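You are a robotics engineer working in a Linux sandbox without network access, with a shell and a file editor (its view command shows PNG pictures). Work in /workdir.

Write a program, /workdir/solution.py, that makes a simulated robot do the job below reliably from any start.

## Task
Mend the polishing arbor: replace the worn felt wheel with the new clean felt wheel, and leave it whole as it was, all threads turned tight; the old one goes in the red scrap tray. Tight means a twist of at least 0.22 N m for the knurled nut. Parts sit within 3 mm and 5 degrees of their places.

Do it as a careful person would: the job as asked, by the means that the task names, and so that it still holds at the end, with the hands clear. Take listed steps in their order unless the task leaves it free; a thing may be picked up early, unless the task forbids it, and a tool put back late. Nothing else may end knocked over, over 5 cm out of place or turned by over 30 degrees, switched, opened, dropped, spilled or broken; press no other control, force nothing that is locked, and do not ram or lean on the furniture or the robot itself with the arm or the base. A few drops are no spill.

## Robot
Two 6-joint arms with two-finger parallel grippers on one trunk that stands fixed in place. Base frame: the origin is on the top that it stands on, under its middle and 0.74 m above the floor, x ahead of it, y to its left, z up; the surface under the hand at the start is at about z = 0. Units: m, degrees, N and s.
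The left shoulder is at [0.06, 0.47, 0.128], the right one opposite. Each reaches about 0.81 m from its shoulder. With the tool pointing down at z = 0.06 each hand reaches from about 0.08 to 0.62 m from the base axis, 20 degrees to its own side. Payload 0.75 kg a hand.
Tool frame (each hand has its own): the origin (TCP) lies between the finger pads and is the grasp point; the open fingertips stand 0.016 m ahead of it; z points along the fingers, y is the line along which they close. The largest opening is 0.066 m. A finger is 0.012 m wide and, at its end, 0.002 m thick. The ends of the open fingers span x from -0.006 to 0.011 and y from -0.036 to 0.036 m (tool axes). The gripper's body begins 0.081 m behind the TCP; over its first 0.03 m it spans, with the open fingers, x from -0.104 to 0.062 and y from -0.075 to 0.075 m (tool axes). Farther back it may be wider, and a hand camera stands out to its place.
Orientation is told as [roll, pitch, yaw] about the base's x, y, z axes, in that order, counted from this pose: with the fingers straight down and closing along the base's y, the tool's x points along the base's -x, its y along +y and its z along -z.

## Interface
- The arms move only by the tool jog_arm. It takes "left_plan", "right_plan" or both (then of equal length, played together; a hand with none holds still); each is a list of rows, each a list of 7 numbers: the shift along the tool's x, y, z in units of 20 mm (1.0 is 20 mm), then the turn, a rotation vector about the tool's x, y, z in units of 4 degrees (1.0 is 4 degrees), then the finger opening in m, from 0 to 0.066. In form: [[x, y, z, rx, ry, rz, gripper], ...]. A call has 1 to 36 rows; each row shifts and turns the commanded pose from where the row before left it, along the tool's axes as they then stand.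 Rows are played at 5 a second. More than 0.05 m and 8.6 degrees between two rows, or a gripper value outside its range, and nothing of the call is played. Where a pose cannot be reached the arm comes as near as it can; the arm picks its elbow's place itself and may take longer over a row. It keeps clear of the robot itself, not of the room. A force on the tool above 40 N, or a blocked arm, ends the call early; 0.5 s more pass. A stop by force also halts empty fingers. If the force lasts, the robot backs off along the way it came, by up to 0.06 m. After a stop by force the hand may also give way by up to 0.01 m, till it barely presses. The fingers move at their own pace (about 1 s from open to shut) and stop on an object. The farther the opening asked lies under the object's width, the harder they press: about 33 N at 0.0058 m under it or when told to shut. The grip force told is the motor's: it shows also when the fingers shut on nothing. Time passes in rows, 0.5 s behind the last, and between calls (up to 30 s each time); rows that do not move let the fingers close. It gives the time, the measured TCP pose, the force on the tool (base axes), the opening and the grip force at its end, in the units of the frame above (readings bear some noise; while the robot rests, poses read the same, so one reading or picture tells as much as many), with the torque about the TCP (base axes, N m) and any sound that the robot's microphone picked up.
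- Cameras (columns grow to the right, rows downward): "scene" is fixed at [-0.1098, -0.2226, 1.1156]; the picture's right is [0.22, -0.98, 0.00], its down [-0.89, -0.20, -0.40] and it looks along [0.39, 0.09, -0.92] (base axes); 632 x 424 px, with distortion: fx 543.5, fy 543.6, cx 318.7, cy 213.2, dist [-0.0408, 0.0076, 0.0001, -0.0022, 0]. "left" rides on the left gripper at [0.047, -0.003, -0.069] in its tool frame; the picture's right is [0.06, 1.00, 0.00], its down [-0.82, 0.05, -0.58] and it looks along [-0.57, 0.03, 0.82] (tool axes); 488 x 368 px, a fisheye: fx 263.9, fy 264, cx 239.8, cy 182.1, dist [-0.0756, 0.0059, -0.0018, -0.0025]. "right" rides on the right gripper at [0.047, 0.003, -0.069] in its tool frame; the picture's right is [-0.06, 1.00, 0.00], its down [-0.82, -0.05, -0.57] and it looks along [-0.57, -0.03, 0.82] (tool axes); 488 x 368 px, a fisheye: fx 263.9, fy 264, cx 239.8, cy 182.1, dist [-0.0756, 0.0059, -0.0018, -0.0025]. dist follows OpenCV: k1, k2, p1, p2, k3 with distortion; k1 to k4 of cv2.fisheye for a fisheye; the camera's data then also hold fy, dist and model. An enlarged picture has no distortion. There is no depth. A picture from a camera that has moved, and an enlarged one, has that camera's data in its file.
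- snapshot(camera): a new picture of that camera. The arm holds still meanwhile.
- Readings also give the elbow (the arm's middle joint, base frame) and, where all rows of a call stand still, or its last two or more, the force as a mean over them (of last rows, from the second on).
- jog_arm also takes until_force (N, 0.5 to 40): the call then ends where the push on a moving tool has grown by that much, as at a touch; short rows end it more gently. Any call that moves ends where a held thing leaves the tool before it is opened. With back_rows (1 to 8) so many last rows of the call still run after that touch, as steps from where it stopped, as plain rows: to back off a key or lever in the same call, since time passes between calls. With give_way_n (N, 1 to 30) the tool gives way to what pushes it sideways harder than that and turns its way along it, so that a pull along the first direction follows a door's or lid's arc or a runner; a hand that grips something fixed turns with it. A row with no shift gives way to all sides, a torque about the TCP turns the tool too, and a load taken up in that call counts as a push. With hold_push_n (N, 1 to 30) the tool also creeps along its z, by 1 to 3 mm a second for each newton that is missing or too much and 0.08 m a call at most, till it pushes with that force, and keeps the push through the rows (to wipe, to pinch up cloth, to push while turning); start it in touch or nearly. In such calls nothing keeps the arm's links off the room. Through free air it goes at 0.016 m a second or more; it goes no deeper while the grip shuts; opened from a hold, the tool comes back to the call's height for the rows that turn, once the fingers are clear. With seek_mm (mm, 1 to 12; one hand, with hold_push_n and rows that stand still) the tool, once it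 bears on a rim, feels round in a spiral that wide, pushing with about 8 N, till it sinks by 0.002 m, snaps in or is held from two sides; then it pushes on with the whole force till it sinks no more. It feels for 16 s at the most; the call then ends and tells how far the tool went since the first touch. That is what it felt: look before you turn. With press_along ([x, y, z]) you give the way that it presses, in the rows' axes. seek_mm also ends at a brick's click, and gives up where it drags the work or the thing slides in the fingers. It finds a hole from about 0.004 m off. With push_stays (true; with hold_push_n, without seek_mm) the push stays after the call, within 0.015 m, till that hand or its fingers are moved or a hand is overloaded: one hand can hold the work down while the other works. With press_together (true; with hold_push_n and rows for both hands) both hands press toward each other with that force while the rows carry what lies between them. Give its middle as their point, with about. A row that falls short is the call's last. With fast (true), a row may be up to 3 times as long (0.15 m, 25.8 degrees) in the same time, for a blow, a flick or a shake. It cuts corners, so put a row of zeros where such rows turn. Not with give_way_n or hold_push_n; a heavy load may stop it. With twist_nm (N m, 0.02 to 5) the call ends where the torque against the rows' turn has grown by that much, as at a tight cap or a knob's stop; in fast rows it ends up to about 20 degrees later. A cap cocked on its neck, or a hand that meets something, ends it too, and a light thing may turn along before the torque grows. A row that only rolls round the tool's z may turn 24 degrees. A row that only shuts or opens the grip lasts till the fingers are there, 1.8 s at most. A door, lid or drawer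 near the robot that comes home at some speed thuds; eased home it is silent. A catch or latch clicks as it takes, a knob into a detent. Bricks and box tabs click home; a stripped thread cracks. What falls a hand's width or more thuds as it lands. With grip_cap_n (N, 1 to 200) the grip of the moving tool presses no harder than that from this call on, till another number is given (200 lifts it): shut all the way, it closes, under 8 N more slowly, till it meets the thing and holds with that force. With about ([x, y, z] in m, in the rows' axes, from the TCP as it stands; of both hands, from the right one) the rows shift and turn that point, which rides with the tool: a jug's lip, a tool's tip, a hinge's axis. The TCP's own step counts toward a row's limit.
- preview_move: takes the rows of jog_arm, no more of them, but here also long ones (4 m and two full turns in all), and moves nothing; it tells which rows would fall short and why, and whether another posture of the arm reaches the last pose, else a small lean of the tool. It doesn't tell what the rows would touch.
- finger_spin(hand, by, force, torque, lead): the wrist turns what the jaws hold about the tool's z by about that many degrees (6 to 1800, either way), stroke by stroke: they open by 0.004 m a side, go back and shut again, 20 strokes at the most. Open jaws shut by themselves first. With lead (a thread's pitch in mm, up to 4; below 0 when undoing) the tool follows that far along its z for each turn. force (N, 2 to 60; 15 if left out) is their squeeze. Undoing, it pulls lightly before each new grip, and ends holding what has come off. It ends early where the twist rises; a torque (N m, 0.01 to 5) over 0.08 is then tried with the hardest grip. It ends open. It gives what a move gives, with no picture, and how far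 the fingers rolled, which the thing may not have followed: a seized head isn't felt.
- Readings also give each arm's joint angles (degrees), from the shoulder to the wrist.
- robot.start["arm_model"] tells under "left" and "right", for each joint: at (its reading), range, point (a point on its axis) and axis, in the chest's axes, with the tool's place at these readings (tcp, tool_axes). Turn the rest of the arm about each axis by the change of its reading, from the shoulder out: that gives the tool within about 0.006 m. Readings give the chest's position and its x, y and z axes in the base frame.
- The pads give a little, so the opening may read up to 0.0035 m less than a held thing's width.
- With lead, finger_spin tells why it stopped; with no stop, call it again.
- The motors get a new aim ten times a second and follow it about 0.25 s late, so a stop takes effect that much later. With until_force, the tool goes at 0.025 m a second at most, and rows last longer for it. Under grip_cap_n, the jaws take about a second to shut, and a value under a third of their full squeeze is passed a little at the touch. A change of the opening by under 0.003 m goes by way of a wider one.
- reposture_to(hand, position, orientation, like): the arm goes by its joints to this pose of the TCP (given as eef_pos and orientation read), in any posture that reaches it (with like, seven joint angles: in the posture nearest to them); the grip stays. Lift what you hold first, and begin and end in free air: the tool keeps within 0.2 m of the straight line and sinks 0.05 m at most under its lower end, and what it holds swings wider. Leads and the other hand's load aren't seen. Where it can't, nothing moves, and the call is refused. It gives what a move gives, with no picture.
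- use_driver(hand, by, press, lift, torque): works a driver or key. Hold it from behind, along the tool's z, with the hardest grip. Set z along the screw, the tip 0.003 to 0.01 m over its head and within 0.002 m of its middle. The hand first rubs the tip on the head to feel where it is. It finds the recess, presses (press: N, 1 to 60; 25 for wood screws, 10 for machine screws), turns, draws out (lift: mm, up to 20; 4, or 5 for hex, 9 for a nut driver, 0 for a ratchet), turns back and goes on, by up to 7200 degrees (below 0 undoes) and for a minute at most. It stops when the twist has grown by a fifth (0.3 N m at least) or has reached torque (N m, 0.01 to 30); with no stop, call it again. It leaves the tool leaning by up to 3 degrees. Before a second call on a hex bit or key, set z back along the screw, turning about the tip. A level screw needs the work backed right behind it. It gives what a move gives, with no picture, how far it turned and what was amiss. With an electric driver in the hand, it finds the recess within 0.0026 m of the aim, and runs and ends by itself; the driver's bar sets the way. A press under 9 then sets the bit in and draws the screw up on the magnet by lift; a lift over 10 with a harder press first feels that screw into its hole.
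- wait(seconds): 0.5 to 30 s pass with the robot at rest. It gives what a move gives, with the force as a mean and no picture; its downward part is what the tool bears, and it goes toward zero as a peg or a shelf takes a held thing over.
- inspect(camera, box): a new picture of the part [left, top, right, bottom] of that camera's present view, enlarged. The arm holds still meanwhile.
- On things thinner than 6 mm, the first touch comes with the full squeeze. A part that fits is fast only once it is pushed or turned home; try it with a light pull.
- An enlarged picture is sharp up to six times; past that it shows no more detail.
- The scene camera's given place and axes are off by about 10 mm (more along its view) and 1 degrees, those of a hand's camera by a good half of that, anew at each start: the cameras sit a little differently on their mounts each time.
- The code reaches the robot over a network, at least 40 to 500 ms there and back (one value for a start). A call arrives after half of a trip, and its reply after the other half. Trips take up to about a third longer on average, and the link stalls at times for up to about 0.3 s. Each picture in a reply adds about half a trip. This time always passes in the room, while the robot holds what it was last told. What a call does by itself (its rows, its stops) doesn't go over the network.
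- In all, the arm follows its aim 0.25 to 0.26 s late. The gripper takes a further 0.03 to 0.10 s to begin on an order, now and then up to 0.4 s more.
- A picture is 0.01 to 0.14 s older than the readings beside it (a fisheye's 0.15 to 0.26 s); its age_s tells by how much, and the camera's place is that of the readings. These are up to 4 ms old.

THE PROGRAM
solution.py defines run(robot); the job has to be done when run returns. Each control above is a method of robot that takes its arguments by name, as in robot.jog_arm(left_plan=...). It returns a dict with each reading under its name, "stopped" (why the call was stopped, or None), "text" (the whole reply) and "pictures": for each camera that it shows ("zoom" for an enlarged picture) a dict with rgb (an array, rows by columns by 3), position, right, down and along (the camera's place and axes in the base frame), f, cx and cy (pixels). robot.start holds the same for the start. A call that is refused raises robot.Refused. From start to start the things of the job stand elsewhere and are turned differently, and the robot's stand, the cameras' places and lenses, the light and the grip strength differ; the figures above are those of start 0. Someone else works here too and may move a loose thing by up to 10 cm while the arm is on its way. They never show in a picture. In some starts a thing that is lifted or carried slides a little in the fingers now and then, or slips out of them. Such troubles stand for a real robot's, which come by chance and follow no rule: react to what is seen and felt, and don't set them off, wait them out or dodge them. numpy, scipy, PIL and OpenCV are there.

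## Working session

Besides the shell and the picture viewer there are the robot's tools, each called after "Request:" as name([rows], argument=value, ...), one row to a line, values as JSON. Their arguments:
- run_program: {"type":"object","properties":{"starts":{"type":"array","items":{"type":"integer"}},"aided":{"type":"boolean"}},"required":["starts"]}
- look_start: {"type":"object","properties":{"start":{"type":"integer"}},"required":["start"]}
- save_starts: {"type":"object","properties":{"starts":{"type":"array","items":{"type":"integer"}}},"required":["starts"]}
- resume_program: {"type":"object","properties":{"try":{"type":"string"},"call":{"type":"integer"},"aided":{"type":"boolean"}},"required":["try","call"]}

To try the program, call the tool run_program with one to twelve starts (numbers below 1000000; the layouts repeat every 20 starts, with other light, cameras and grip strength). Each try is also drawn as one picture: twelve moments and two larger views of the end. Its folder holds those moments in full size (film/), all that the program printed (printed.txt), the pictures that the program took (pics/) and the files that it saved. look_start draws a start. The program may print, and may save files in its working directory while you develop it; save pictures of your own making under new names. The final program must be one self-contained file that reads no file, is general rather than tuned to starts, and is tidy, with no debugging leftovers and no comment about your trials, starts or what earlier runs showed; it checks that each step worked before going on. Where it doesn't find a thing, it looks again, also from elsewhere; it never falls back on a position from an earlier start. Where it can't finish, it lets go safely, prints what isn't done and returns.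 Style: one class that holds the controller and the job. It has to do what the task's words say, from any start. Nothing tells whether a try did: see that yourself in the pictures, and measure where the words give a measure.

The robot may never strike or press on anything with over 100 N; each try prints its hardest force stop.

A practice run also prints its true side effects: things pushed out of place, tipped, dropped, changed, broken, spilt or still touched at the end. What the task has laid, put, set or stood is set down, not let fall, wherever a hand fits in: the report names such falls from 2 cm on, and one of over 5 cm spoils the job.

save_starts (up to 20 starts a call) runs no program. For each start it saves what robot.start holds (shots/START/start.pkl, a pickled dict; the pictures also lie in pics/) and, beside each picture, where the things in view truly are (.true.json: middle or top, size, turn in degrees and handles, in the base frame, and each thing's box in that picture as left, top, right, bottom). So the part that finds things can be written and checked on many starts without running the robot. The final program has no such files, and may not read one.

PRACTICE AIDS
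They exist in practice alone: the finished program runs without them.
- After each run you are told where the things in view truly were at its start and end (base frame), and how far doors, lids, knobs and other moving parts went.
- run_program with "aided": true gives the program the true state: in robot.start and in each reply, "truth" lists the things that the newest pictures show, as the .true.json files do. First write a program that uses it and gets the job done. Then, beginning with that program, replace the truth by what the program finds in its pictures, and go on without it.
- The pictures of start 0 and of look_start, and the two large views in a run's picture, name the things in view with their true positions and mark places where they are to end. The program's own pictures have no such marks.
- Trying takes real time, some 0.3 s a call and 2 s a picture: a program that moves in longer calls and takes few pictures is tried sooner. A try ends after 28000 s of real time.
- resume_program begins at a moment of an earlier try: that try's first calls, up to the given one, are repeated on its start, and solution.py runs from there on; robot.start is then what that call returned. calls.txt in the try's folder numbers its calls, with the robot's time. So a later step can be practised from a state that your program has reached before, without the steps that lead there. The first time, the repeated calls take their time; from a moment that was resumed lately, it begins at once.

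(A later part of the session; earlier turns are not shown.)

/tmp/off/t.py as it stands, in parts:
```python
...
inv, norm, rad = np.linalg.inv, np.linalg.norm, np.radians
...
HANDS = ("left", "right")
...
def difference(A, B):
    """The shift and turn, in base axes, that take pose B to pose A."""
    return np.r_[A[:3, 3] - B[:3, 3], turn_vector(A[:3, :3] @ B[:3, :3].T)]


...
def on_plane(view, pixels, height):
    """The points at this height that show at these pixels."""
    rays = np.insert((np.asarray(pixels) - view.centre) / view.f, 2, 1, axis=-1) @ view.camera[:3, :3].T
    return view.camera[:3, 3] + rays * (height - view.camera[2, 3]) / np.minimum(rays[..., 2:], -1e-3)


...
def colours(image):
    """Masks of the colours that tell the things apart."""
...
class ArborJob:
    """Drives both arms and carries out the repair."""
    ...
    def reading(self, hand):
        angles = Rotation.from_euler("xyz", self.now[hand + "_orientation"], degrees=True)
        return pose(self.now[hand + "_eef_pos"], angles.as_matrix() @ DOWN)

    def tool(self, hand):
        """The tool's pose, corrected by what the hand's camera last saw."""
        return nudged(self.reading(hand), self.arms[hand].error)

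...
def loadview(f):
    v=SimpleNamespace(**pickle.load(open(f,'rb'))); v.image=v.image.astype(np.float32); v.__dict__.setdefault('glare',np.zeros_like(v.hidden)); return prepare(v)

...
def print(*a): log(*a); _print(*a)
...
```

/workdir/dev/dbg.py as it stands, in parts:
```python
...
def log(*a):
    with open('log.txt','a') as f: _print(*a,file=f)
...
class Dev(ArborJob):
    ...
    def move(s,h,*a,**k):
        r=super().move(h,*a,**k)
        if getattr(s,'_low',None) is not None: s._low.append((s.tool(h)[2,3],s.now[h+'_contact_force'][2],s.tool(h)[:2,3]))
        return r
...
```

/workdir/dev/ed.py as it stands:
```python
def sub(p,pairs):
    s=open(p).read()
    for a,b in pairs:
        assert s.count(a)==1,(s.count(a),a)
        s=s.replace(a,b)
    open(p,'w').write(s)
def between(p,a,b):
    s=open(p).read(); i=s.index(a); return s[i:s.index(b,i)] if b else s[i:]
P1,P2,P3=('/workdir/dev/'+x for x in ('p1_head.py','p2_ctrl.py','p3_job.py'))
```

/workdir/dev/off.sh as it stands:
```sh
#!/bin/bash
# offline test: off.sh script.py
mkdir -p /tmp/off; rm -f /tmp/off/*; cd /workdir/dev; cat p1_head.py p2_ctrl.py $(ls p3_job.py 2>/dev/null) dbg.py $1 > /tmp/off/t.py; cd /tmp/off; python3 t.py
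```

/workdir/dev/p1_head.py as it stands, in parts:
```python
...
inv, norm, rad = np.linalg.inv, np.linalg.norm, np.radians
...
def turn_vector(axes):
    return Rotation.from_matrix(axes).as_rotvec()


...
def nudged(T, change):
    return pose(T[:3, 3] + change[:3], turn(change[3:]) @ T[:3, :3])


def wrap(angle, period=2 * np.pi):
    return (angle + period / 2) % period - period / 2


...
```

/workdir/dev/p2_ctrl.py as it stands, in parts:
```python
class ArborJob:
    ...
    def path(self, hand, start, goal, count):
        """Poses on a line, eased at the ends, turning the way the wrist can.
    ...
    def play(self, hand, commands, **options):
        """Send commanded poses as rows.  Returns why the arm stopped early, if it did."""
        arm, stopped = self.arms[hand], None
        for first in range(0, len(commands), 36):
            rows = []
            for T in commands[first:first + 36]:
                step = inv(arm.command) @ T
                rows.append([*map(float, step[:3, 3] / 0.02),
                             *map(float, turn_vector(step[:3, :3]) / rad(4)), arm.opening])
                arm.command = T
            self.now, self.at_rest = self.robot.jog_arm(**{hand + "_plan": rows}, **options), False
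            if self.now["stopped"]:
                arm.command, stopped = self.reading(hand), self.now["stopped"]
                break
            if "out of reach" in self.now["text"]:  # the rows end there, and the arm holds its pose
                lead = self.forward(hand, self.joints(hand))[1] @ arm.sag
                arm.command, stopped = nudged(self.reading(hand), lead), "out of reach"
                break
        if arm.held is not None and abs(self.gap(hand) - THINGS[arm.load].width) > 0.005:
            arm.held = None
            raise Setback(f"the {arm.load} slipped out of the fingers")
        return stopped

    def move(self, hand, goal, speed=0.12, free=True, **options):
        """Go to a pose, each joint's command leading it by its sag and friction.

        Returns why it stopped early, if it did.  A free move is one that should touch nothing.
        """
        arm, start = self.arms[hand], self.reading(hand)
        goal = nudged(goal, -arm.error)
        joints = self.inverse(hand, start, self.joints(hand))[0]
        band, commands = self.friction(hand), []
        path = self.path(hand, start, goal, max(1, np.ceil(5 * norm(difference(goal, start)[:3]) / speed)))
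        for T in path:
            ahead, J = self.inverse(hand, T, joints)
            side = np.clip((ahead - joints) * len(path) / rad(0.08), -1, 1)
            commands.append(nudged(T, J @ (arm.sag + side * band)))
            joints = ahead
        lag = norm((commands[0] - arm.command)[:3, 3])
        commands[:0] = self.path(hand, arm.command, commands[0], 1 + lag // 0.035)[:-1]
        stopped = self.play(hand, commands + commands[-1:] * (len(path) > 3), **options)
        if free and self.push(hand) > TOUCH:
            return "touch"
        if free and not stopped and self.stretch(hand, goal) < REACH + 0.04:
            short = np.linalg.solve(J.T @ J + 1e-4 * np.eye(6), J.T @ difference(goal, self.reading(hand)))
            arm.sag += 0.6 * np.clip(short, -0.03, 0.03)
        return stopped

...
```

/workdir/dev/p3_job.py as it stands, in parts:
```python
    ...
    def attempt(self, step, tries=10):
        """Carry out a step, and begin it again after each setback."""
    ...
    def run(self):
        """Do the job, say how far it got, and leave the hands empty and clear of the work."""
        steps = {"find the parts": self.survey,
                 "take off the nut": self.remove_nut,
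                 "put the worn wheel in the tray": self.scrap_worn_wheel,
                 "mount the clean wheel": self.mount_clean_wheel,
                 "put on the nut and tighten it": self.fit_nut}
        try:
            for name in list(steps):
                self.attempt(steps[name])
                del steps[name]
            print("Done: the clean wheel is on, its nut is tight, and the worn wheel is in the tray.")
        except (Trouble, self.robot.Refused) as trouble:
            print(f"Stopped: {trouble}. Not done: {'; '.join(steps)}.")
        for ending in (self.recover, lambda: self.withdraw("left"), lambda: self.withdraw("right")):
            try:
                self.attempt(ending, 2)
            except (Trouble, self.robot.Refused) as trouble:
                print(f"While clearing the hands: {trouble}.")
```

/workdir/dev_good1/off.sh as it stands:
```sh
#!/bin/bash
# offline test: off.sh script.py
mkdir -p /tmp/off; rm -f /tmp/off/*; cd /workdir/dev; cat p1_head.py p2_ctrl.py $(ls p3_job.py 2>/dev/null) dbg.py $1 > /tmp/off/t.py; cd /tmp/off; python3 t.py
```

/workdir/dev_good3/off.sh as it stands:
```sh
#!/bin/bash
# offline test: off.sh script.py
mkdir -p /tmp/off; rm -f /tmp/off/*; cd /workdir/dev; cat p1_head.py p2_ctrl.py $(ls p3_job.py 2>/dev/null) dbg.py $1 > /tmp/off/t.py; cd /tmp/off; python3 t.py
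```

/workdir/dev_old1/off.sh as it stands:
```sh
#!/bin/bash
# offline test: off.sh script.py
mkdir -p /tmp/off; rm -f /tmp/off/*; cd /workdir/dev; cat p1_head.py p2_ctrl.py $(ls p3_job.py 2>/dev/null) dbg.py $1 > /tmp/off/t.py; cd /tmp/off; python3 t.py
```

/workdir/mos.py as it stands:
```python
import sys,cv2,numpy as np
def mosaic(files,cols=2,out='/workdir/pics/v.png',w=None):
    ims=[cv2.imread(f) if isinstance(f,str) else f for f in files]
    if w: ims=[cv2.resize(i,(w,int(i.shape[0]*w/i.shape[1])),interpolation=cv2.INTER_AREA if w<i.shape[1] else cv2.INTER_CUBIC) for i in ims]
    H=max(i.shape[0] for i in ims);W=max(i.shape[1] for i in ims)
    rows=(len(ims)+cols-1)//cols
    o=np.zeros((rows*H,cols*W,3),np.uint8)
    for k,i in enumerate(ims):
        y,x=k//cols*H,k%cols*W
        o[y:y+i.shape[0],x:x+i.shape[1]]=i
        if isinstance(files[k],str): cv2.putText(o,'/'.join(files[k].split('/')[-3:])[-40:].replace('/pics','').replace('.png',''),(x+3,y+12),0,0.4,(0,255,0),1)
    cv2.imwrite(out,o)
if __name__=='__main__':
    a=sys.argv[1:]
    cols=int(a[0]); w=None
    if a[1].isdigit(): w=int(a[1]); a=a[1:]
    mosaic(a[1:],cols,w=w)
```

```bash
cd /workdir; grep -v '^   fit\|CREEP' runs/052_start355/log.txt | cut -c1-220 | sed -n '/STEP survey/,/recover125/p' | grep -v 'TWIST' | tail -62; grep -A3 'NOTE tray' runs/052_start355/log.txt | cut -c1-250
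```

```text
#50 76s jog_ar r 14  [208.7 -26.2 136.7] [3.7, 2.6, -143.1] F [-0.6, -3.5, 1.4] M -0.04 g 0.0414 32.2 
NOTE nut [209.4 -24.7 122.2] tilt 0.5 yaw -1.8 stack 
#51 78s jog_ar r 3  [208.7 -26.1 136.7] [3.7, 2.5, -142.6] F [-1.0, -4.1, -1.0] M -0.01 g 0.0553 0.1 
#52 81s jog_ar r 14  [208.4 -25.7 136.5] [3.6, -2.6, -71.9] F [0.8, 1.8, 2.2] M -0.01 g 0.0553 0.0 
NOTE nut [209.7 -24.9 122.5] tilt 0.4 yaw -1.9 stack 
#57 87s jog_ar r 3  [209.1 -26.  137. ] [3.8, -2.3, -70.7] F [0.6, 3.7, -1.8] M 0.02 g 0.0406 32.2 
#58 90s jog_ar r 14  [209.4 -25.6 138.3] [3.0, 3.0, -143.3] F [1.0, 6.2, -8.8] M -0.04 g 0.0404 31.6 
NOTE nut [209.7 -24.9 123.9] tilt 0.4 yaw -1.9 stack 
#59 92s jog_ar r 3  [209.2 -26.1 138.3] [3.1, 2.9, -142.7] F [1.2, 7.2, -1.8] M 0.01 g 0.0552 0.1 
#60 95s jog_ar r 14  [208.5 -27.2 139.3] [3.5, -2.2, -72.1] F [0.2, 2.7, -3.0] M 0.02 g 0.0552 0.2 
NOTE nut [209.4 -24.7 123.4] tilt 0.4 yaw -1.5 stack 
#66 102s jog_ar r 3  [209.1 -25.  139.1] [3.8, -2.0, -70.9] F [-1.0, -2.2, -0.2] M 0.01 g 0.041 32.9 
#67 105s jog_ar r 14  [209.8 -25.2 140.6] [3.2, 3.0, -143.7] F [2.3, 1.4, 0.0] M -0.05 g 0.041 32.7 
NOTE nut [209.4 -24.7 124.8] tilt 0.4 yaw -1.5 stack 
#68 106s jog_ar r 3  [209.  -25.1 140.5] [3.2, 3.0, -143.3] F [-2.4, -5.7, -2.7] M 0.02 g 0.0548 0.1 
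#69 110s jog_ar r 14  [207.9 -24.5 140.6] [3.7, -2.0, -71.9] F [-0.4, 2.0, 0.0] M -0.03 g 0.0548 0.1 
NOTE nut [209.4 -24.7 125. ] tilt 0.5 yaw -2.7 stack 
#75 117s jog_ar r 3  [209.5 -26.5 140.6] [3.8, -2.5, -71.0] F [2.7, 6.9, 0.8] M 0.0 g 0.0409 32.9 
#76 120s jog_ar r 14  [209.7 -25.2 142.2] [3.3, 3.1, -143.4] F [0.9, 3.1, -9.1] M -0.01 g 0.04 29.8 
NOTE nut [209.4 -24.7 126.4] tilt 0.5 yaw -2.7 stack 
PULL False 2.1/-19 2.1/5
#79 123s jog_ar r 3  [209.  -26.1 143.6] [3.5, 2.9, -143.2] F [2.9, 10.1, 1.8] M 0.02 g 0.0552 0.0 
#80 127s jog_ar r 14  [209.3 -26.6 141.5] [3.8, -2.3, -72.3] F [2.2, 5.1, 0.0] M 0.01 g 0.0552 0.0 
NOTE nut [209.6 -24.7 126.5] tilt 0.3 yaw -1.8 stack 
#85 132s jog_ar r 3  [209.6 -26.3 142.6] [3.8, -2.4, -71.3] F [-3.1, -7.8, 0.2] M 0.03 g 0.0412 33.2 
#86 136s jog_ar r 14  [208.9 -26.3 145.3] [3.6, 2.6, -143.6] F [-0.4, -2.5, -2.3] M 0.02 g 0.0412 32.6 
NOTE nut [209.6 -24.7 127.9] tilt 0.3 yaw -1.8 stack 
PULL True 4.9/-6 9.2/-6
#89 139s jog_ar r 3  [207.9 -27.3 178. ] [3.9, 1.8, -143.8] F [1.4, 2.7, -4.7] M -0.01 g 0.0412 33.4 
#90 141s jog_ar r 7  [208.  -27.4 179.1] [-4.3, 0.7, 72.5] F [1.1, 0.4, -5.1] M 0.02 g 0.0412 33.1 
#92 144s jog_ar r 6  [141.5 -95.4 188. ] [13.6, 16.0, 80.1] F [1.7, 5.8, -2.2] M -0.1 g 0.0412 33.2 
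INJECT nut at [-68. -70. 190.] tilt 25
#93 145s jog_ar r 3  [140.7 -95.9 188.5] [13.8, 16.1, 80.2] F [1.0, 3.6, -1.7] M -0.04 g 0.0561 0.0 heard: thud
#94 147s jog_ar r 3  [140.7 -95.9 188.8] [13.8, 16.0, 80.2] F [2.8, 5.3, 0.0] M 0.01 g 0.0 23.2 
Setback: dropped on purpose.
RECOVER
== saved recover94 at call 94
#96 150s jog_ar r 3  [140.7 -94.9 188.7] [13.8, 15.7, 80.1] F [1.8, 6.0, 1.4] M 0.06 g 0.0656 0.0 
#97 152s jog_ar r 5  [140.7 -95.1 227.7] [13.8, 15.7, 80.1] F [-2.3, -7.2, -4.1] M -0.04 g 0.0656 0.1 
NOTE nut [ 228.3 -146.3   -8.9] tilt 1.6 yaw -12.0  UPTURNED
   TRUTH [{'name': 'knurled nut', 'centre': [0.223, -0.147, 0.009], 'size': [0.042, 0.042, 0.017], 'yaw': 150.0, 'tilt': 180, 'foot_top_z': [0.0, 0.017]}]
#105 162s jog_ar r 3  [140.3 -94.5 228.8] [13.8, 15.6, 80.2] F [-1.0, -3.0, -2.3] M -0.01 g 0.0656 0.1 
#106 164s jog_ar r 10  [ 225.7 -151.1  190.4] [-6.9, -23.4, 96.7] F [4.1, 6.8, 2.4] M 0.03 g 0.0656 0.2 
#107 166s jog_ar r 6  [ 228.7 -150.3   81.6] [-6.5, -22.9, 96.1] F [-0.5, -0.1, 3.7] M 0.09 g 0.0656 0.1 
NOTE nut [ 221.1 -146.1   -2.8] tilt 1.4 yaw -12.0  UPTURNED
   TRUTH [{'name': 'knurled nut', 'centre': [0.223, -0.147, 0.009], 'size': [0.042, 0.042, 0.017], 'yaw': 150.0, 'tilt': 180, 'foot_top_z': [0.0, 0.017]}]
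#110 170s jog_ar r 2  [ 222.3 -149.3   46.4] [-3.7, -21.7, 94.8] F [0.4, 0.3, 3.7] M 0.07 g 0.0656 0.0 
NOTE nut [ 220.7 -146.    -2.2] tilt 1.4 yaw -11.3  UPTURNED
   TRUTH [{'name': 'knurled nut', 'centre': [0.223, -0.147, 0.009], 'size': [0.042, 0.042, 0.017], 'yaw': 150.0, 'tilt': 180, 'foot_top_z': [0.0, 0.017]}]
#113 173s jog_ar r 2  [ 221.7 -149.9   16.1] [-3.7, -21.8, 95.0] F [0.5, 0.4, 4.2] M 0.08 g 0.0656 0.0 
NOTE nut [ 220.2 -146.1   -0.9] tilt 0.9 yaw -11.6  UPTURNED
   TRUTH [{'name': 'knurled nut', 'centre': [0.223, -0.147, 0.009], 'size': [0.042, 0.042, 0.017], 'yaw': 150.0, 'tilt': 180, 'foot_top_z': [0.0, 0.017]}]
#120 181s jog_ar r 3  [ 220.2 -150.3   17.3] [-3.6, -22.4, 95.5] F [1.7, 1.4, 4.9] M 0.16 g 0.0414 32.7 
#121 184s jog_ar r 11  [ 218.2 -151.7   83.7] [-3.2, -21.9, 95.5] F [1.3, 2.1, -7.2] M -0.09 g 0.0414 33.6 
#122 186s jog_ar r 6  [ 215.4 -151.7  182. ] [-2.7, -21.6, 95.9] F [1.1, 1.0, -6.4] M -0.06 g 0.0414 32.6 
#123 188s jog_ar r 8  [ 173.5 -155.7  184.1] [17.5, -7.5, 67.1] F [-2.4, -1.1, -1.7] M -0.04 g 0.0414 32.6 
INJECT nut at [ -36. -129.  190.] tilt 25
#124 190s jog_ar r 3  [ 173.2 -155.2  184.6] [18.0, -7.5, 66.8] F [-1.2, -1.4, -0.8] M 0.01 g 0.0562 0.1 heard: thud
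#125 192s jog_ar r 3  [ 173.2 -155.3  184.5] [18.0, -7.5, 66.8] F [-0.1, -0.2, 0.6] M 0.01 g 0.0 25.6 
Setback: dropped on purpose.
RECOVER
== saved recover125 at call 125
NOTE tray [ 211.6 -258.2    0. ] tilt 0.0 yaw 86.3  
   TRUTH [{'name': 'red scrap tray', 'centre': [0.21, -0.26, 0.015], 'size': [0.17, 0.16, 0.03], 'yaw': -93.0, 'tilt': 0, 'foot_top_z': [0.0, 0.03]}]
#13 16s jog_ar r 18  [209.1 -27.1 217.7] [-0.9, 0.4, 71.4] F [-3.9, -10.5, -5.2] M -0.03 g 0.0661 0.0 
CREEP mm   0.0   0.1   0.0 deg   0.0   0.0   0.0
--
NOTE tray [ 228.3 -342.9   -6.9] tilt 0.7 yaw -177.4  
   TRUTH [{'name': 'red scrap tray', 'centre': [0.219, -0.305, 0.015], 'size': [0.17, 0.16, 0.03], 'yaw': -89.0, 'tilt': 0, 'foot_top_z': [0.0, 0.03]}]
#231 329s jog_ar r 5  [ 213.8 -254.9  182.8] [-4.1, -1.9, 55.1] F [0.4, 1.9, -6.1] M 0.01 g 0.0475 33.0 
#232 330s jog_ar r 5  [ 228.8 -340.8  186.7] [-3.3, -3.6, 38.2] F [4.0, 3.1, 0.0] M -0.01 g 0.0474 32.5 
--
NOTE tray [ 228.  -313.5    8.5] tilt 2.1 yaw -177.6  
   TRUTH [{'name': 'red scrap tray', 'centre': [0.219, -0.305, 0.015], 'size': [0.17, 0.16, 0.03], 'yaw': -89.0, 'tilt': 0, 'foot_top_z': [0.0, 0.03]}]
#236 335s jog_ar r 5  [ 229.3 -343.   183.1] [-3.6, -3.1, 38.0] F [0.2, 1.7, -6.2] M 0.0 g 0.0474 32.3 
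#237 336s jog_ar r 2  [ 229.2 -315.1  183.7] [-3.9, -2.6, 44.0] F [-3.5, -3.8, -2.9] M 0.01 g 0.0474 32.4 
--
NOTE tray [ 227.1 -313.3    2.6] tilt 7.1 yaw -179.4  
   TRUTH [{'name': 'red scrap tray', 'centre': [0.219, -0.305, 0.015], 'size': [0.17, 0.16, 0.03], 'yaw': -89.0, 'tilt': 0, 'foot_top_z': [0.0, 0.03]}]
   fit v241 0.80 hub:0.72 felt:0.85 fill 0.94 moved mm  -0.6  -0.9 -10.7 deg  -1.1   0.7   0.4
   fit v241 0.78 hub:0.74 felt:0.81 fill 0.94 moved mm  -0.6  -0.9 -10.7 deg  -1.0   0.7  -0.2
```

```bash
cd /workdir; cat > solution.py <<'EOF'
def run(robot):
    print(robot.start["text"][:1800], robot.start["stopped"])
    r = robot.jog_arm(right_plan=[[0,0,0,0,0,0,0.0]]*3)
    print(r["text"][:900])
EOF
ls runs/052_start355/film; python3 mos.py 3 600 runs/052_start355/film/0[0-5]*.png 2>&1 | tail -2
```

```text
00_0s.png
01_36s.png
02_63s.png
03_102s.png
04_130s.png
05_181s.png
06_229s.png
07_319s.png
08_395s.png
09_547s.png
10_640s.png
11_746s.png
```

Request:
resume_program(try="052_start376", call=267)

```text
start 376: the program ran to its end; ended at 458 s after 1 calls; force stops 0; side effects: none; picture: runs/053_start376/film.png
truly, at the start (base frame, m): clean felt wheel middle [0.396, 0.079, 0.022], turned 167.0 degrees; knurled nut middle [0.305, -0.03, 0.126], turned -90.0 degrees; worn felt wheel middle [0.305, -0.03, 0.095], turned -90.0 degrees; felt scrap top [0.31, -0.26, 0.004], turned -93.0 degrees; red scrap tray middle [0.31, -0.26, 0.015], turned -93.0 degrees; leaflet middle [0.595, -0.131, 0.133], turned -93.0 degrees
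truly, at the end (base frame, m): clean felt wheel middle [0.305, -0.03, 0.095], turned -91.0 degrees; knurled nut middle [-0.05, -0.033, 0.009], turned -177.0 degrees; worn felt wheel middle [0.313, -0.258, 0.026], turned -111.0 degrees; felt scrap top [0.31, -0.26, 0.004], turned -93.0 degrees; red scrap tray middle [0.31, -0.26, 0.015], turned -93.0 degrees; leaflet middle [0.595, -0.131, 0.133], turned -93.0 degrees
time: 456.1
left_eef_pos: [0.3124, 0.4, 0.2483]
left_orientation: [-1.6, -2.1, -15.5]
left_contact_force: [1.4, -0.4, 0.0]
left_wrist_torque: [0.0, -0.01, 0.02]
left_finger_gap: 0.0659
left_grip_force: 0.0
left_joint angles: [14.2, -19.7, 0.0, 106.4, 1.7, 91.2, -1.3]
left_elbow: [0.0155, 0.4827, 0.4306]
right_eef_pos: [0.302, -0.0248, 0.1735]
right_orientation: [-5.0, 19.2, 90.1]
right_contact_force: [3.6, 10.0, 1.0]
right_wrist_torque: [-0.28, 0.07, -0.04]
right_finger_gap: 0.0
right_grip_force: 25.9
right_joint angles: [66.3, 52.7, 0.0, 17.9, -14.8, 124.2, -31.5]
right_elbow: [0.1712, -0.2179, 0.262]
right hand out of reach, approached as far as the arm can: row 21 (row 21: joint 5 at its end (1 is at the shoulder); short by 0.002 m and 5.0 degrees)
right joints allow a turn about the tool's z of: [200.0, -140.0]
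chest position: [-0.0, -0.0002, 0.128]
chest axes: [[1.0, 0.0, 0.0], [0.0, 1.0, 0.0], [0.0, 0.0, 1.0]] None
time: 457.6
left_eef_pos: [0.3124, 0.4, 0.2484]
left_orientation: [-1.6, -2.2, -15.5]
left_contact_force: [0.5, -0.6, -0.1]
left_mean force: [0.92, -0.21, 0.11]
left_wrist_torque: [-0.01, 0.0, 0.02]
left_finger_gap: 0.0659
left_grip_force: 0.1
left_joint angles: [14.2, -19.7, 0.0, 106.4, 1.7, 91.2, -1.3]
left_elbow: [0.0155, 0.4827, 0.4306]
right_eef_pos: [0.302, -0.0248, 0.1733]
right_orientation: [-4.9, 19.3, 90.1]
right_contact_force: [4.8, 9.7, 1.1]
right_mean force: [3.99, 9.68, 1.04]
right_wrist_torque: [-0.24, 0.04, -0.09]
right_finger_gap: 0.0
right_grip_force: 25.9
right_joint angles: [66.3, 52.7, 0.0, 18.1, -14.8, 124.2, -31.5]
right_elbow: [0.1729, -0.2176, 0.2603]
right joints allow a turn about the tool's z of: [200.0, -140.0]
chest position: [-0.0, -0.0002, 0.128]
chest axes: [[1.0, 0.0, 0.0], [0.0, 1.0, 0.0], [0.0, 0.0, 1.0]]
```

```bash
cd /workdir; cat > dev/t71.py <<'EOF'
import glob,re
rows=[]
for f in sorted(glob.glob('/workdir/runs/04[4-9]_*/state_*.pkl')+glob.glob('/workdir/runs/05[0-2]_*/state_*.pkl')):
    try: d=pickle.load(open(f,'rb'))
    except Exception as e: continue
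    s=ArborJob.__new__(ArborJob); s.now=d['now']
    for h in HANDS:
        a=d['arms'][h]; l=difference(a.command,s.reading(h))
        rows.append((norm(l[:3])*1e3,np.degrees(norm(l[3:])),np.degrees(abs(a.sag).max()),f.split('runs/')[1],h,np.degrees(a.sag).round(1)))
A=np.array([r[:3] for r in rows]); print(len(A)); print(np.percentile(A,[50,90,99,100],axis=0))
for k in range(3):
    print('---')
    for r in sorted(rows,key=lambda r:-r[k])[:22]: print('%.1f %.1f %.1f'%r[:3],*r[3:])
EOF
dev/off.sh t71.py
```

```text
862
[[  2.5572   0.8449   0.5996]
 [  9.6836   1.6606   1.016 ]
 [ 20.6328   2.6948   2.0565]
 [183.7624  86.21    27.5315]]
---
183.8 86.2 21.4 052_start376/state_recover395.pkl right [  5.1  10.5 -15.9   7.1  21.4  13.7]
54.6 17.7 20.5 052_start376/state_recover326.pkl right [  9.7  -4.1   1.6 -14.9  -1.3  20.5]
51.7 18.5 27.5 052_start376/state_recover348.pkl right [11.7  2.4 -5.7 -7.   6.9 27.5]
50.0 17.6 26.0 052_start376/state_recover354.pkl right [10.7  3.2 -6.6 -4.4 10.  26. ]
22.4 2.8 1.0 052_start375/state_mount_clean_wheel.pkl left [-0.2 -1.  -0.9  0.9  0.2  0. ]
22.3 2.3 0.9 048_start300/state_scrap_worn_wheel.pkl left [ 0.1 -0.9 -0.2  0.2 -0.2  0.1]
21.1 2.2 0.9 049_start320/state_scrap_worn_wheel.pkl left [ 0.1 -0.9 -0.1  0.4 -0.3 -0. ]
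20.8 2.5 1.4 048_start315/state_mount_clean_wheel.pkl left [-0.2 -1.4 -0.3  0.7 -0.1 -0.2]
20.7 2.5 1.3 050_start340/state_scrap_worn_wheel.pkl left [ 0.1 -1.3  0.9  0.2 -1.   0.2]
20.6 2.6 1.1 052_start355/state_mount_clean_wheel.pkl left [-0.3 -1.1 -0.3  1.  -0.1 -0.4]
16.5 1.8 0.8 052_start362/state_mount_clean_wheel.pkl left [ 0.2 -0.8  0.1 -0.1 -0.4  0.2]
16.0 1.7 0.5 052_start342/state_mount_clean_wheel.pkl left [ 0.  -0.5 -0.4  0.2  0.   0.2]
15.7 1.8 0.5 049_start330/state_mount_clean_wheel.pkl left [-0.1 -0.5 -0.4  0.3  0.1  0.1]
15.0 1.7 0.4 052_start376/state_mount_clean_wheel.pkl left [ 0.1 -0.4 -0.3 -0.  -0.1 -0.1]
14.9 1.6 0.8 050_start342/state_mount_clean_wheel.pkl left [ 0.1 -0.8  0.2 -0.  -0.3  0.3]
14.8 1.5 0.5 048_start316/state_mount_clean_wheel.pkl left [ 0.  -0.5 -0.1  0.2 -0.  -0.3]
14.4 1.4 0.5 050_start349/state_mount_clean_wheel.pkl left [ 0.1 -0.4 -0.5  0.1  0.3  0.1]
14.1 1.7 0.8 049_start336/state_mount_clean_wheel.pkl left [-0.1 -0.8  0.3  0.  -0.5 -0.2]
13.9 1.6 0.3 050_start356/state_mount_clean_wheel.pkl left [ 0.  -0.3 -0.3  0.  -0.1 -0.3]
13.9 1.5 0.7 050_start345/state_mount_clean_wheel.pkl left [-0.2 -0.2 -0.7  0.3  0.3 -0.3]
13.8 1.8 0.7 048_start304/state_mount_clean_wheel.pkl left [-0.1 -0.7 -0.   0.4 -0.1 -0.3]
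13.8 1.6 0.6 050_start350/state_mount_clean_wheel.pkl left [-0.1 -0.6 -0.   0.  -0.2 -0.1]
---
183.8 86.2 21.4 052_start376/state_recover395.pkl right [  5.1  10.5 -15.9   7.1  21.4  13.7]
51.7 18.5 27.5 052_start376/state_recover348.pkl right [11.7  2.4 -5.7 -7.   6.9 27.5]
8.7 18.2 0.4 052_start376/state_recover269.pkl right [ 0.   0.  -0.4  0.1 -0.  -0.1]
54.6 17.7 20.5 052_start376/state_recover326.pkl right [  9.7  -4.1   1.6 -14.9  -1.3  20.5]
50.0 17.6 26.0 052_start376/state_recover354.pkl right [10.7  3.2 -6.6 -4.4 10.  26. ]
9.8 2.8 1.1 049_start321/state_fit_nut.pkl left [ 0.1 -0.1  0.8  0.1 -1.1 -0.7]
9.8 2.8 1.1 049_start321/state_recover357.pkl left [ 0.1 -0.1  0.8  0.1 -1.1 -0.7]
22.4 2.8 1.0 052_start375/state_mount_clean_wheel.pkl left [-0.2 -1.  -0.9  0.9  0.2  0. ]
9.3 2.7 1.2 048_start311/state_fit_nut.pkl left [ 0.  -0.5  1.2 -0.2 -1.  -0.7]
9.3 2.7 1.2 048_start311/state_recover355.pkl left [ 0.  -0.5  1.2 -0.2 -1.  -0.7]
20.6 2.6 1.1 052_start355/state_mount_clean_wheel.pkl left [-0.3 -1.1 -0.3  1.  -0.1 -0.4]
20.7 2.5 1.3 050_start340/state_scrap_worn_wheel.pkl left [ 0.1 -1.3  0.9  0.2 -1.   0.2]
20.8 2.5 1.4 048_start315/state_mount_clean_wheel.pkl left [-0.2 -1.4 -0.3  0.7 -0.1 -0.2]
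2.1 2.4 0.6 048_start316/state_fit_nut.pkl right [-0.  -0.2  0.4 -0.  -0.6  0.6]
2.1 2.4 0.6 048_start316/state_recover369.pkl right [-0.  -0.2  0.4 -0.  -0.6  0.6]
10.6 2.4 0.9 048_start305/state_fit_nut.pkl right [ 0.1 -0.1  0.3  0.1 -0.9  0.4]
10.6 2.4 0.9 048_start305/state_recover349.pkl right [ 0.1 -0.1  0.3  0.1 -0.9  0.4]
7.7 2.4 0.8 052_start371/state_fit_nut.pkl left [ 0.  -0.2  0.4  0.3 -0.8 -0.7]
7.7 2.4 0.8 052_start371/state_recover428.pkl left [ 0.  -0.2  0.4  0.3 -0.8 -0.7]
9.5 2.4 1.1 049_start327/state_fit_nut.pkl left [-0.1 -0.2  0.3  0.2 -0.7 -1.1]
9.5 2.4 1.1 049_start327/state_recover326.pkl left [-0.1 -0.2  0.3  0.2 -0.7 -1.1]
9.5 2.3 1.2 052_start375/state_recover343.pkl right [-0.3 -1.2 -0.5  1.2 -0.1 -0.4]
---
51.7 18.5 27.5 052_start376/state_recover348.pkl right [11.7  2.4 -5.7 -7.   6.9 27.5]
50.0 17.6 26.0 052_start376/state_recover354.pkl right [10.7  3.2 -6.6 -4.4 10.  26. ]
183.8 86.2 21.4 052_start376/state_recover395.pkl right [  5.1  10.5 -15.9   7.1  21.4  13.7]
54.6 17.7 20.5 052_start376/state_recover326.pkl right [  9.7  -4.1   1.6 -14.9  -1.3  20.5]
6.7 0.5 6.9 050_start345/state_recover385.pkl right [ 0.5 -0.1  0.9  6.9 -0.4 -6.3]
4.3 1.0 4.3 050_start345/state_recover359.pkl right [ 0.2 -0.5  0.2  4.3  0.6 -3.9]
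4.4 0.9 4.3 050_start345/state_recover360.pkl right [ 0.2 -0.5  0.2  4.3  0.6 -3.9]
4.4 0.9 4.3 050_start345/state_recover361.pkl right [ 0.2 -0.5  0.2  4.3  0.6 -3.9]
2.8 0.4 2.9 050_start342/state_recover329.pkl right [-2.3  2.6  2.   1.2  1.1  2.9]
2.3 1.1 1.5 049_start334/state_fit_nut.pkl left [-0.1 -0.6  1.5  0.2 -1.3 -0.6]
2.3 1.1 1.5 049_start334/state_recover332.pkl left [-0.1 -0.6  1.5  0.2 -1.3 -0.6]
6.7 1.9 1.5 052_start375/state_scrap_worn_wheel.pkl right [-0.4 -0.4 -0.1  1.5 -0.1 -0.9]
13.2 1.7 1.5 050_start356/state_recover415.pkl right [ 0.1 -1.5  1.3  0.2 -0.6 -0.2]
2.3 1.0 1.4 049_start336/state_fit_nut.pkl right [-0.1 -0.6  1.3  0.  -1.4  0.5]
2.3 1.0 1.4 049_start336/state_recover335.pkl right [-0.1 -0.6  1.3  0.  -1.4  0.5]
20.8 2.5 1.4 048_start315/state_mount_clean_wheel.pkl left [-0.2 -1.4 -0.3  0.7 -0.1 -0.2]
13.1 2.1 1.4 050_start356/state_recover331.pkl right [ 0.  -1.4  1.1  0.3 -0.7 -0.4]
1.0 1.6 1.4 050_start356/state_fit_nut.pkl right [ 0.1 -0.5  1.4  0.1 -1.2  0.9]
1.0 1.6 1.4 050_start356/state_recover544.pkl right [ 0.1 -0.5  1.4  0.1 -1.2  0.9]
5.7 1.2 1.3 048_start315/state_remove_nut.pkl right [-0.3 -0.5 -0.2  1.2  0.2 -1.3]
5.0 1.7 1.3 048_start317/state_fit_nut.pkl left [ 0.  -0.3  1.1  0.3 -1.3 -0.8]
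5.0 1.7 1.3 048_start317/state_recover380.pkl left [ 0.  -0.3  1.1  0.3 -1.3 -0.8]
```

View /workdir/pics/v.png

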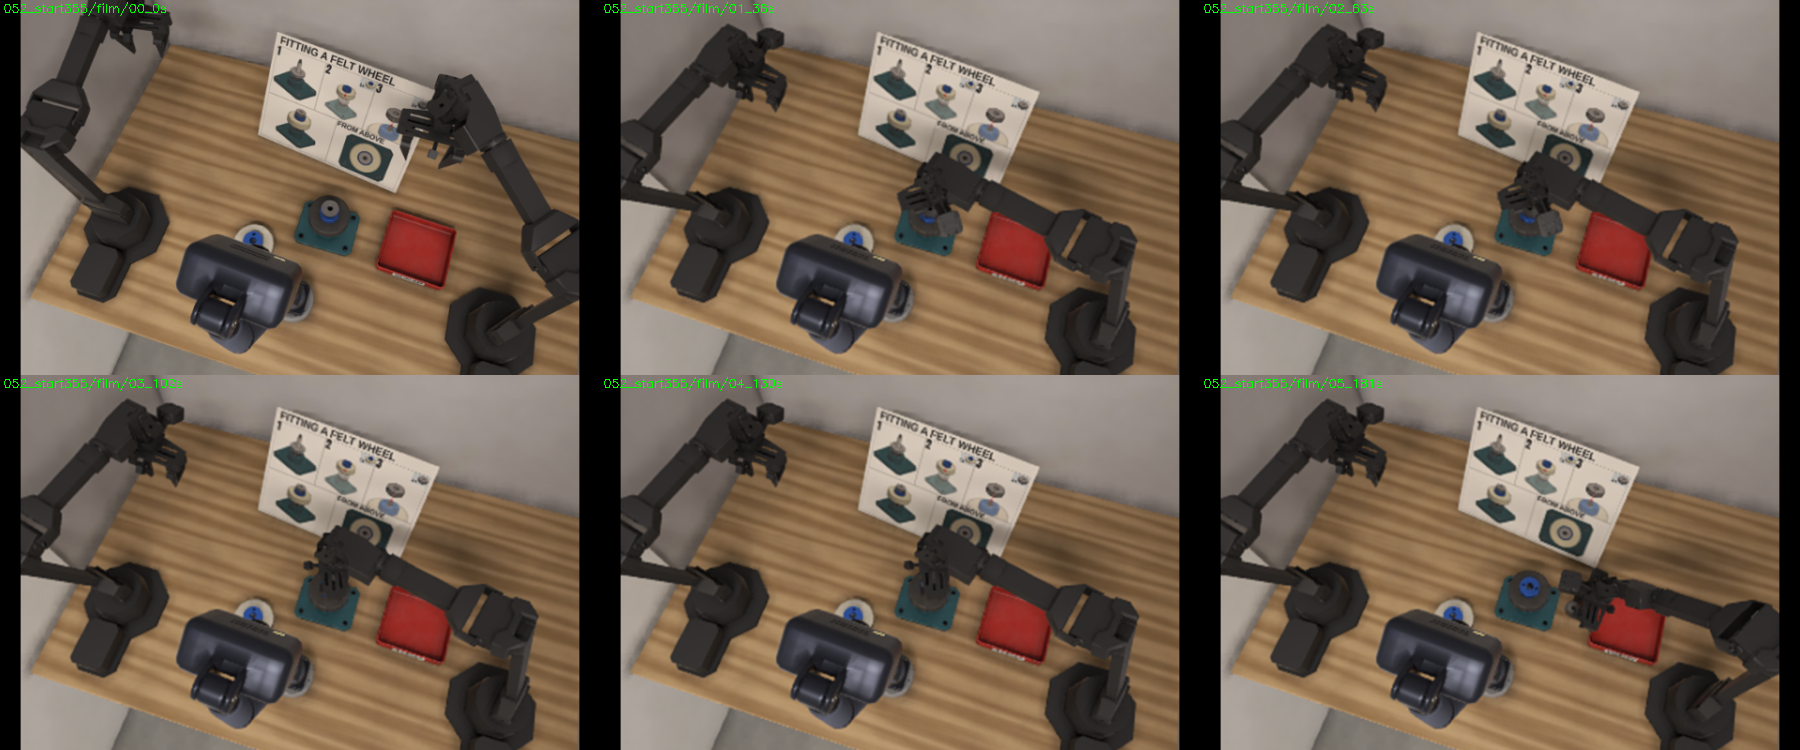

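```bash
cd /workdir; ls runs/052_start355/v09[4-9]*.png runs/052_start355/v1[0-3]*.png; cat > dev/t72.py <<'EOF'
import glob
for f in sorted(glob.glob('/workdir/runs/052_start355/v*.pkl')):
    n=int(f[-7:-4])
    if 90<n<160:
        v=loadview(f); red=v.colours['red']
        if red.sum()>200:
            P=on_plane(v,np.argwhere(red)[:,::-1],0.03); print(n,v.name,red.sum(),'max y of red at z=.03: %.3f'%np.percentile(P[:,1],99.5),'tool',(v.tool[:3,3]*1e3).round() if hasattr(v,'tool') else '')
        else: print(n,v.name,'no red')
EOF
dev/off.sh t72.py
```

```text
runs/052_start355/v099_right.png
runs/052_start355/v100_right.png
runs/052_start355/v101_right.png
runs/052_start355/v102_right.png
runs/052_start355/v103_right.png
runs/052_start355/v104_right.png
runs/052_start355/v109_right.png
runs/052_start355/v112_right.png
runs/052_start355/v115_right.png
runs/052_start355/v130_right.png
runs/052_start355/v131_right.png
runs/052_start355/v132_right.png
runs/052_start355/v137_right.png
99 right no red
100 right no red
101 right no red
102 right 24889 max y of red at z=.03: -0.197 tool [141. -94. 232.]
103 right no red
104 right no red
109 right no red
112 right 354 max y of red at z=.03: -0.177 tool [ 222. -148.   50.]
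115 right 3070 max y of red at z=.03: -0.182 tool [ 222. -149.   20.]
130 right no red
131 right 18527 max y of red at z=.03: -0.220 tool [ 172. -153.  230.]
132 right 29113 max y of red at z=.03: -0.215 tool [ 172. -153.  230.]
137 right 101900 max y of red at z=.03: -0.211 tool [ 239. -198.   81.]
140 right 59501 max y of red at z=.03: -0.207 tool [ 239. -190.   50.]
143 right 79165 max y of red at z=.03: -0.195 tool [ 239. -190.   21.]
158 right 19135 max y of red at z=.03: -0.204 tool [ 136. -197.  233.]
159 right 30471 max y of red at z=.03: -0.205 tool [ 136. -197.  233.]
```

```bash
cd /workdir/dev; python3 - <<'EOF'
from ed import *
sub(P1,[('''def wrap(angle, period=2 * np.pi):''','''def steps(A, B):
    """Poses that lead from A to B, no farther apart than a row of the arm may go."""
    change = difference(B, A)
    count = 1 + int(max(norm(change[:3]) / 0.045, norm(change[3:]) / rad(8.4)))
    return [nudged(A, change * k / count) for k in range(1, count + 1)]


def wrap(angle, period=2 * np.pi):''')])
sub(P2,[('''            rows = []
            for T in commands[first:first + 36]:
                step = inv(arm.command) @ T
                rows.append([*map(float, step[:3, 3] / 0.02),
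                             *map(float, turn_vector(step[:3, :3]) / rad(4)), arm.opening])
                arm.command = T
            self.now, self.at_rest = self.robot.jog_arm(**{hand + "_plan": rows}, **options), False
''','''            batch = commands[first:first + 36]
            rows = [np.r_[step[:3, 3] / 0.02, turn_vector(step[:3, :3]) / rad(4), arm.opening].tolist()
                    for step in inv([arm.command, *batch[:-1]]) @ batch]
            self.now = self.robot.jog_arm(**{hand + "_plan": rows}, **options)
            self.at_rest, arm.command = False, batch[-1]
'''),
('''        lag = norm((commands[0] - arm.command)[:3, 3])
        commands[:0] = self.path(hand, arm.command, commands[0], 1 + lag // 0.035)[:-1]
''','''        commands = [T for A, B in zip([arm.command, *commands], commands) for T in steps(A, B)]
'''),
('''            arm.sag += 0.6 * np.clip(short, -0.03, 0.03)
''','''            if abs(arm.sag + short).max() < rad(4):
                arm.sag += 0.6 * np.clip(short, -0.03, 0.03)
            else:  # that is no sag: at a joint's end, the arm has left out a part of its rows
                arm.command, arm.sag = self.reading(hand), np.zeros(6)
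''')])
sub(P3,[('''        steps = {"find the parts": self.survey,
                 "take off the nut": self.remove_nut,
                 "put the worn wheel in the tray": self.scrap_worn_wheel,
                 "mount the clean wheel": self.mount_clean_wheel,
                 "put on the nut and tighten it": self.fit_nut}
        try:
            for name in list(steps):
                self.attempt(steps[name])
                del steps[name]
''','''        to_do = {"find the parts": self.survey,
                 "take off the nut": self.remove_nut,
                 "put the worn wheel in the tray": self.scrap_worn_wheel,
                 "mount the clean wheel": self.mount_clean_wheel,
                 "put on the nut and tighten it": self.fit_nut}
        try:
            for name in list(to_do):
                self.attempt(to_do[name])
                del to_do[name]
'''),("'; '.join(steps)","'; '.join(to_do)")])
# log resets in the debug build
sub('/workdir/dev/dbg.py',[('''        r=super().move(h,*a,**k)
''','''        had=abs(s.arms[h].sag).max(); r=super().move(h,*a,**k)
        if had and not s.arms[h].sag.any(): log('RESYNC',h,'sag was %.1f'%np.degrees(had))
''')])
EOF
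awk 'length>110' p1_head.py p2_ctrl.py p3_job.py; grep -n 'steps' p1_head.py p2_ctrl.py p3_job.py; ./mk.sh e10.py; cat e10.py
cd /workdir; for s in 345 366; do echo == $s; grep -v '^   fit\|CREEP' runs/052_start$s/log.txt | grep 'INJECT\|Setback\|TRUTH\|Stopped\|thud\|NOTE nut' | grep -v stack | cut -c1-200 | tail -14; done
```

```text
p1_head.py:104:def steps(A, B):
p2_ctrl.py:152:        commands = [T for A, B in zip([arm.command, *commands], commands) for T in steps(A, B)]
p3_job.py:331:        """Come down in steps towards a pose, until the load bears with this force or stalls.
def run(robot):
    Dev(robot).run()
== 345
   TRUTH [{'name': 'knurled nut', 'centre': [0.065, -0.181, 0.009], 'size': [0.042, 0.042, 0.017], 'yaw': -113.0, 'tilt': 0, 'foot_top_z': [0.0, 0.017]}]
NOTE nut [  61.9 -182.2   -0.7] tilt 0.7 yaw 0.8  
   TRUTH [{'name': 'knurled nut', 'centre': [0.065, -0.181, 0.009], 'size': [0.042, 0.042, 0.017], 'yaw': -113.0, 'tilt': 0, 'foot_top_z': [0.0, 0.017]}]
INJECT nut at [  1.   1. 190.] tilt 25
#317 407s jog_ar r 3  [203.7 -29.2 190.6] [23.0, 13.4, 75.1] F [3.2, 5.7, -0.7] M -0.1 g 0.0 25.6 heard: thud, thud, thud
Setback: dropped on purpose.
NOTE nut [ 102.6 -267.8   36.5] tilt 71.6 yaw 10.4  UPTURNED
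   TRUTH [{'name': 'knurled nut', 'centre': [-1.557, 0.576, -0.719], 'size': [0.042, 0.042, 0.017], 'yaw': 2.0, 'tilt': 90, 'foot_top_z': [-0.746, -0.692]}]
NOTE nut [ 107.  -256.9   26.1] tilt 70.9 yaw -1.8  UPTURNED
   TRUTH [{'name': 'knurled nut', 'centre': [-1.557, 0.576, -0.719], 'size': [0.042, 0.042, 0.017], 'yaw': 2.0, 'tilt': 90, 'foot_top_z': [-0.746, -0.692]}]
NOTE nut [118.  -92.7  30.7] tilt 70.1 yaw -0.9  UPTURNED
   TRUTH [{'name': 'knurled nut', 'centre': [-1.557, 0.576, -0.719], 'size': [0.042, 0.042, 0.017], 'yaw': 2.0, 'tilt': 90, 'foot_top_z': [-0.746, -0.692]}]
Setback: the nut has to be taken another way.
Stopped: the nut is nowhere to be seen. Not done: put on the nut and tighten it.
== 366
   TRUTH [{'name': 'clean felt wheel', 'centre': [0.35, 0.181, 0.022], 'size': [0.1, 0.1, 0.044], 'yaw': 0.0, 'tilt': 0, 'foot_top_z': [0.0, 0.044]}]
   TRUTH [{'name': 'red scrap tray', 'centre': [0.26, -0.26, 0.015], 'size': [0.17, 0.16, 0.03], 'yaw': -93.0, 'tilt': 0, 'foot_top_z': [0.0, 0.03]}]
INJECT nut at [-173. -177.  190.] tilt 25
#104 169s jog_ar r 3  [  79.5 -200.8  188.3] [-26.6, 1.0, 88.2] F [0.0, 4.3, 3.0] M 0.02 g 0.0559 0.0 heard: thud
#105 171s jog_ar r 3  [  79.6 -201.1  187.9] [-26.6, 1.0, 88.2] F [-1.4, 3.1, 3.1] M -0.07 g 0.0001 25.0 heard: thud, thud, thud, thud
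Setback: dropped on purpose.
Stopped: the nut is nowhere to be seen. Not done: take off the nut; put the worn wheel in the tray; mount the clean wheel; put on the nut and tighten it.
```

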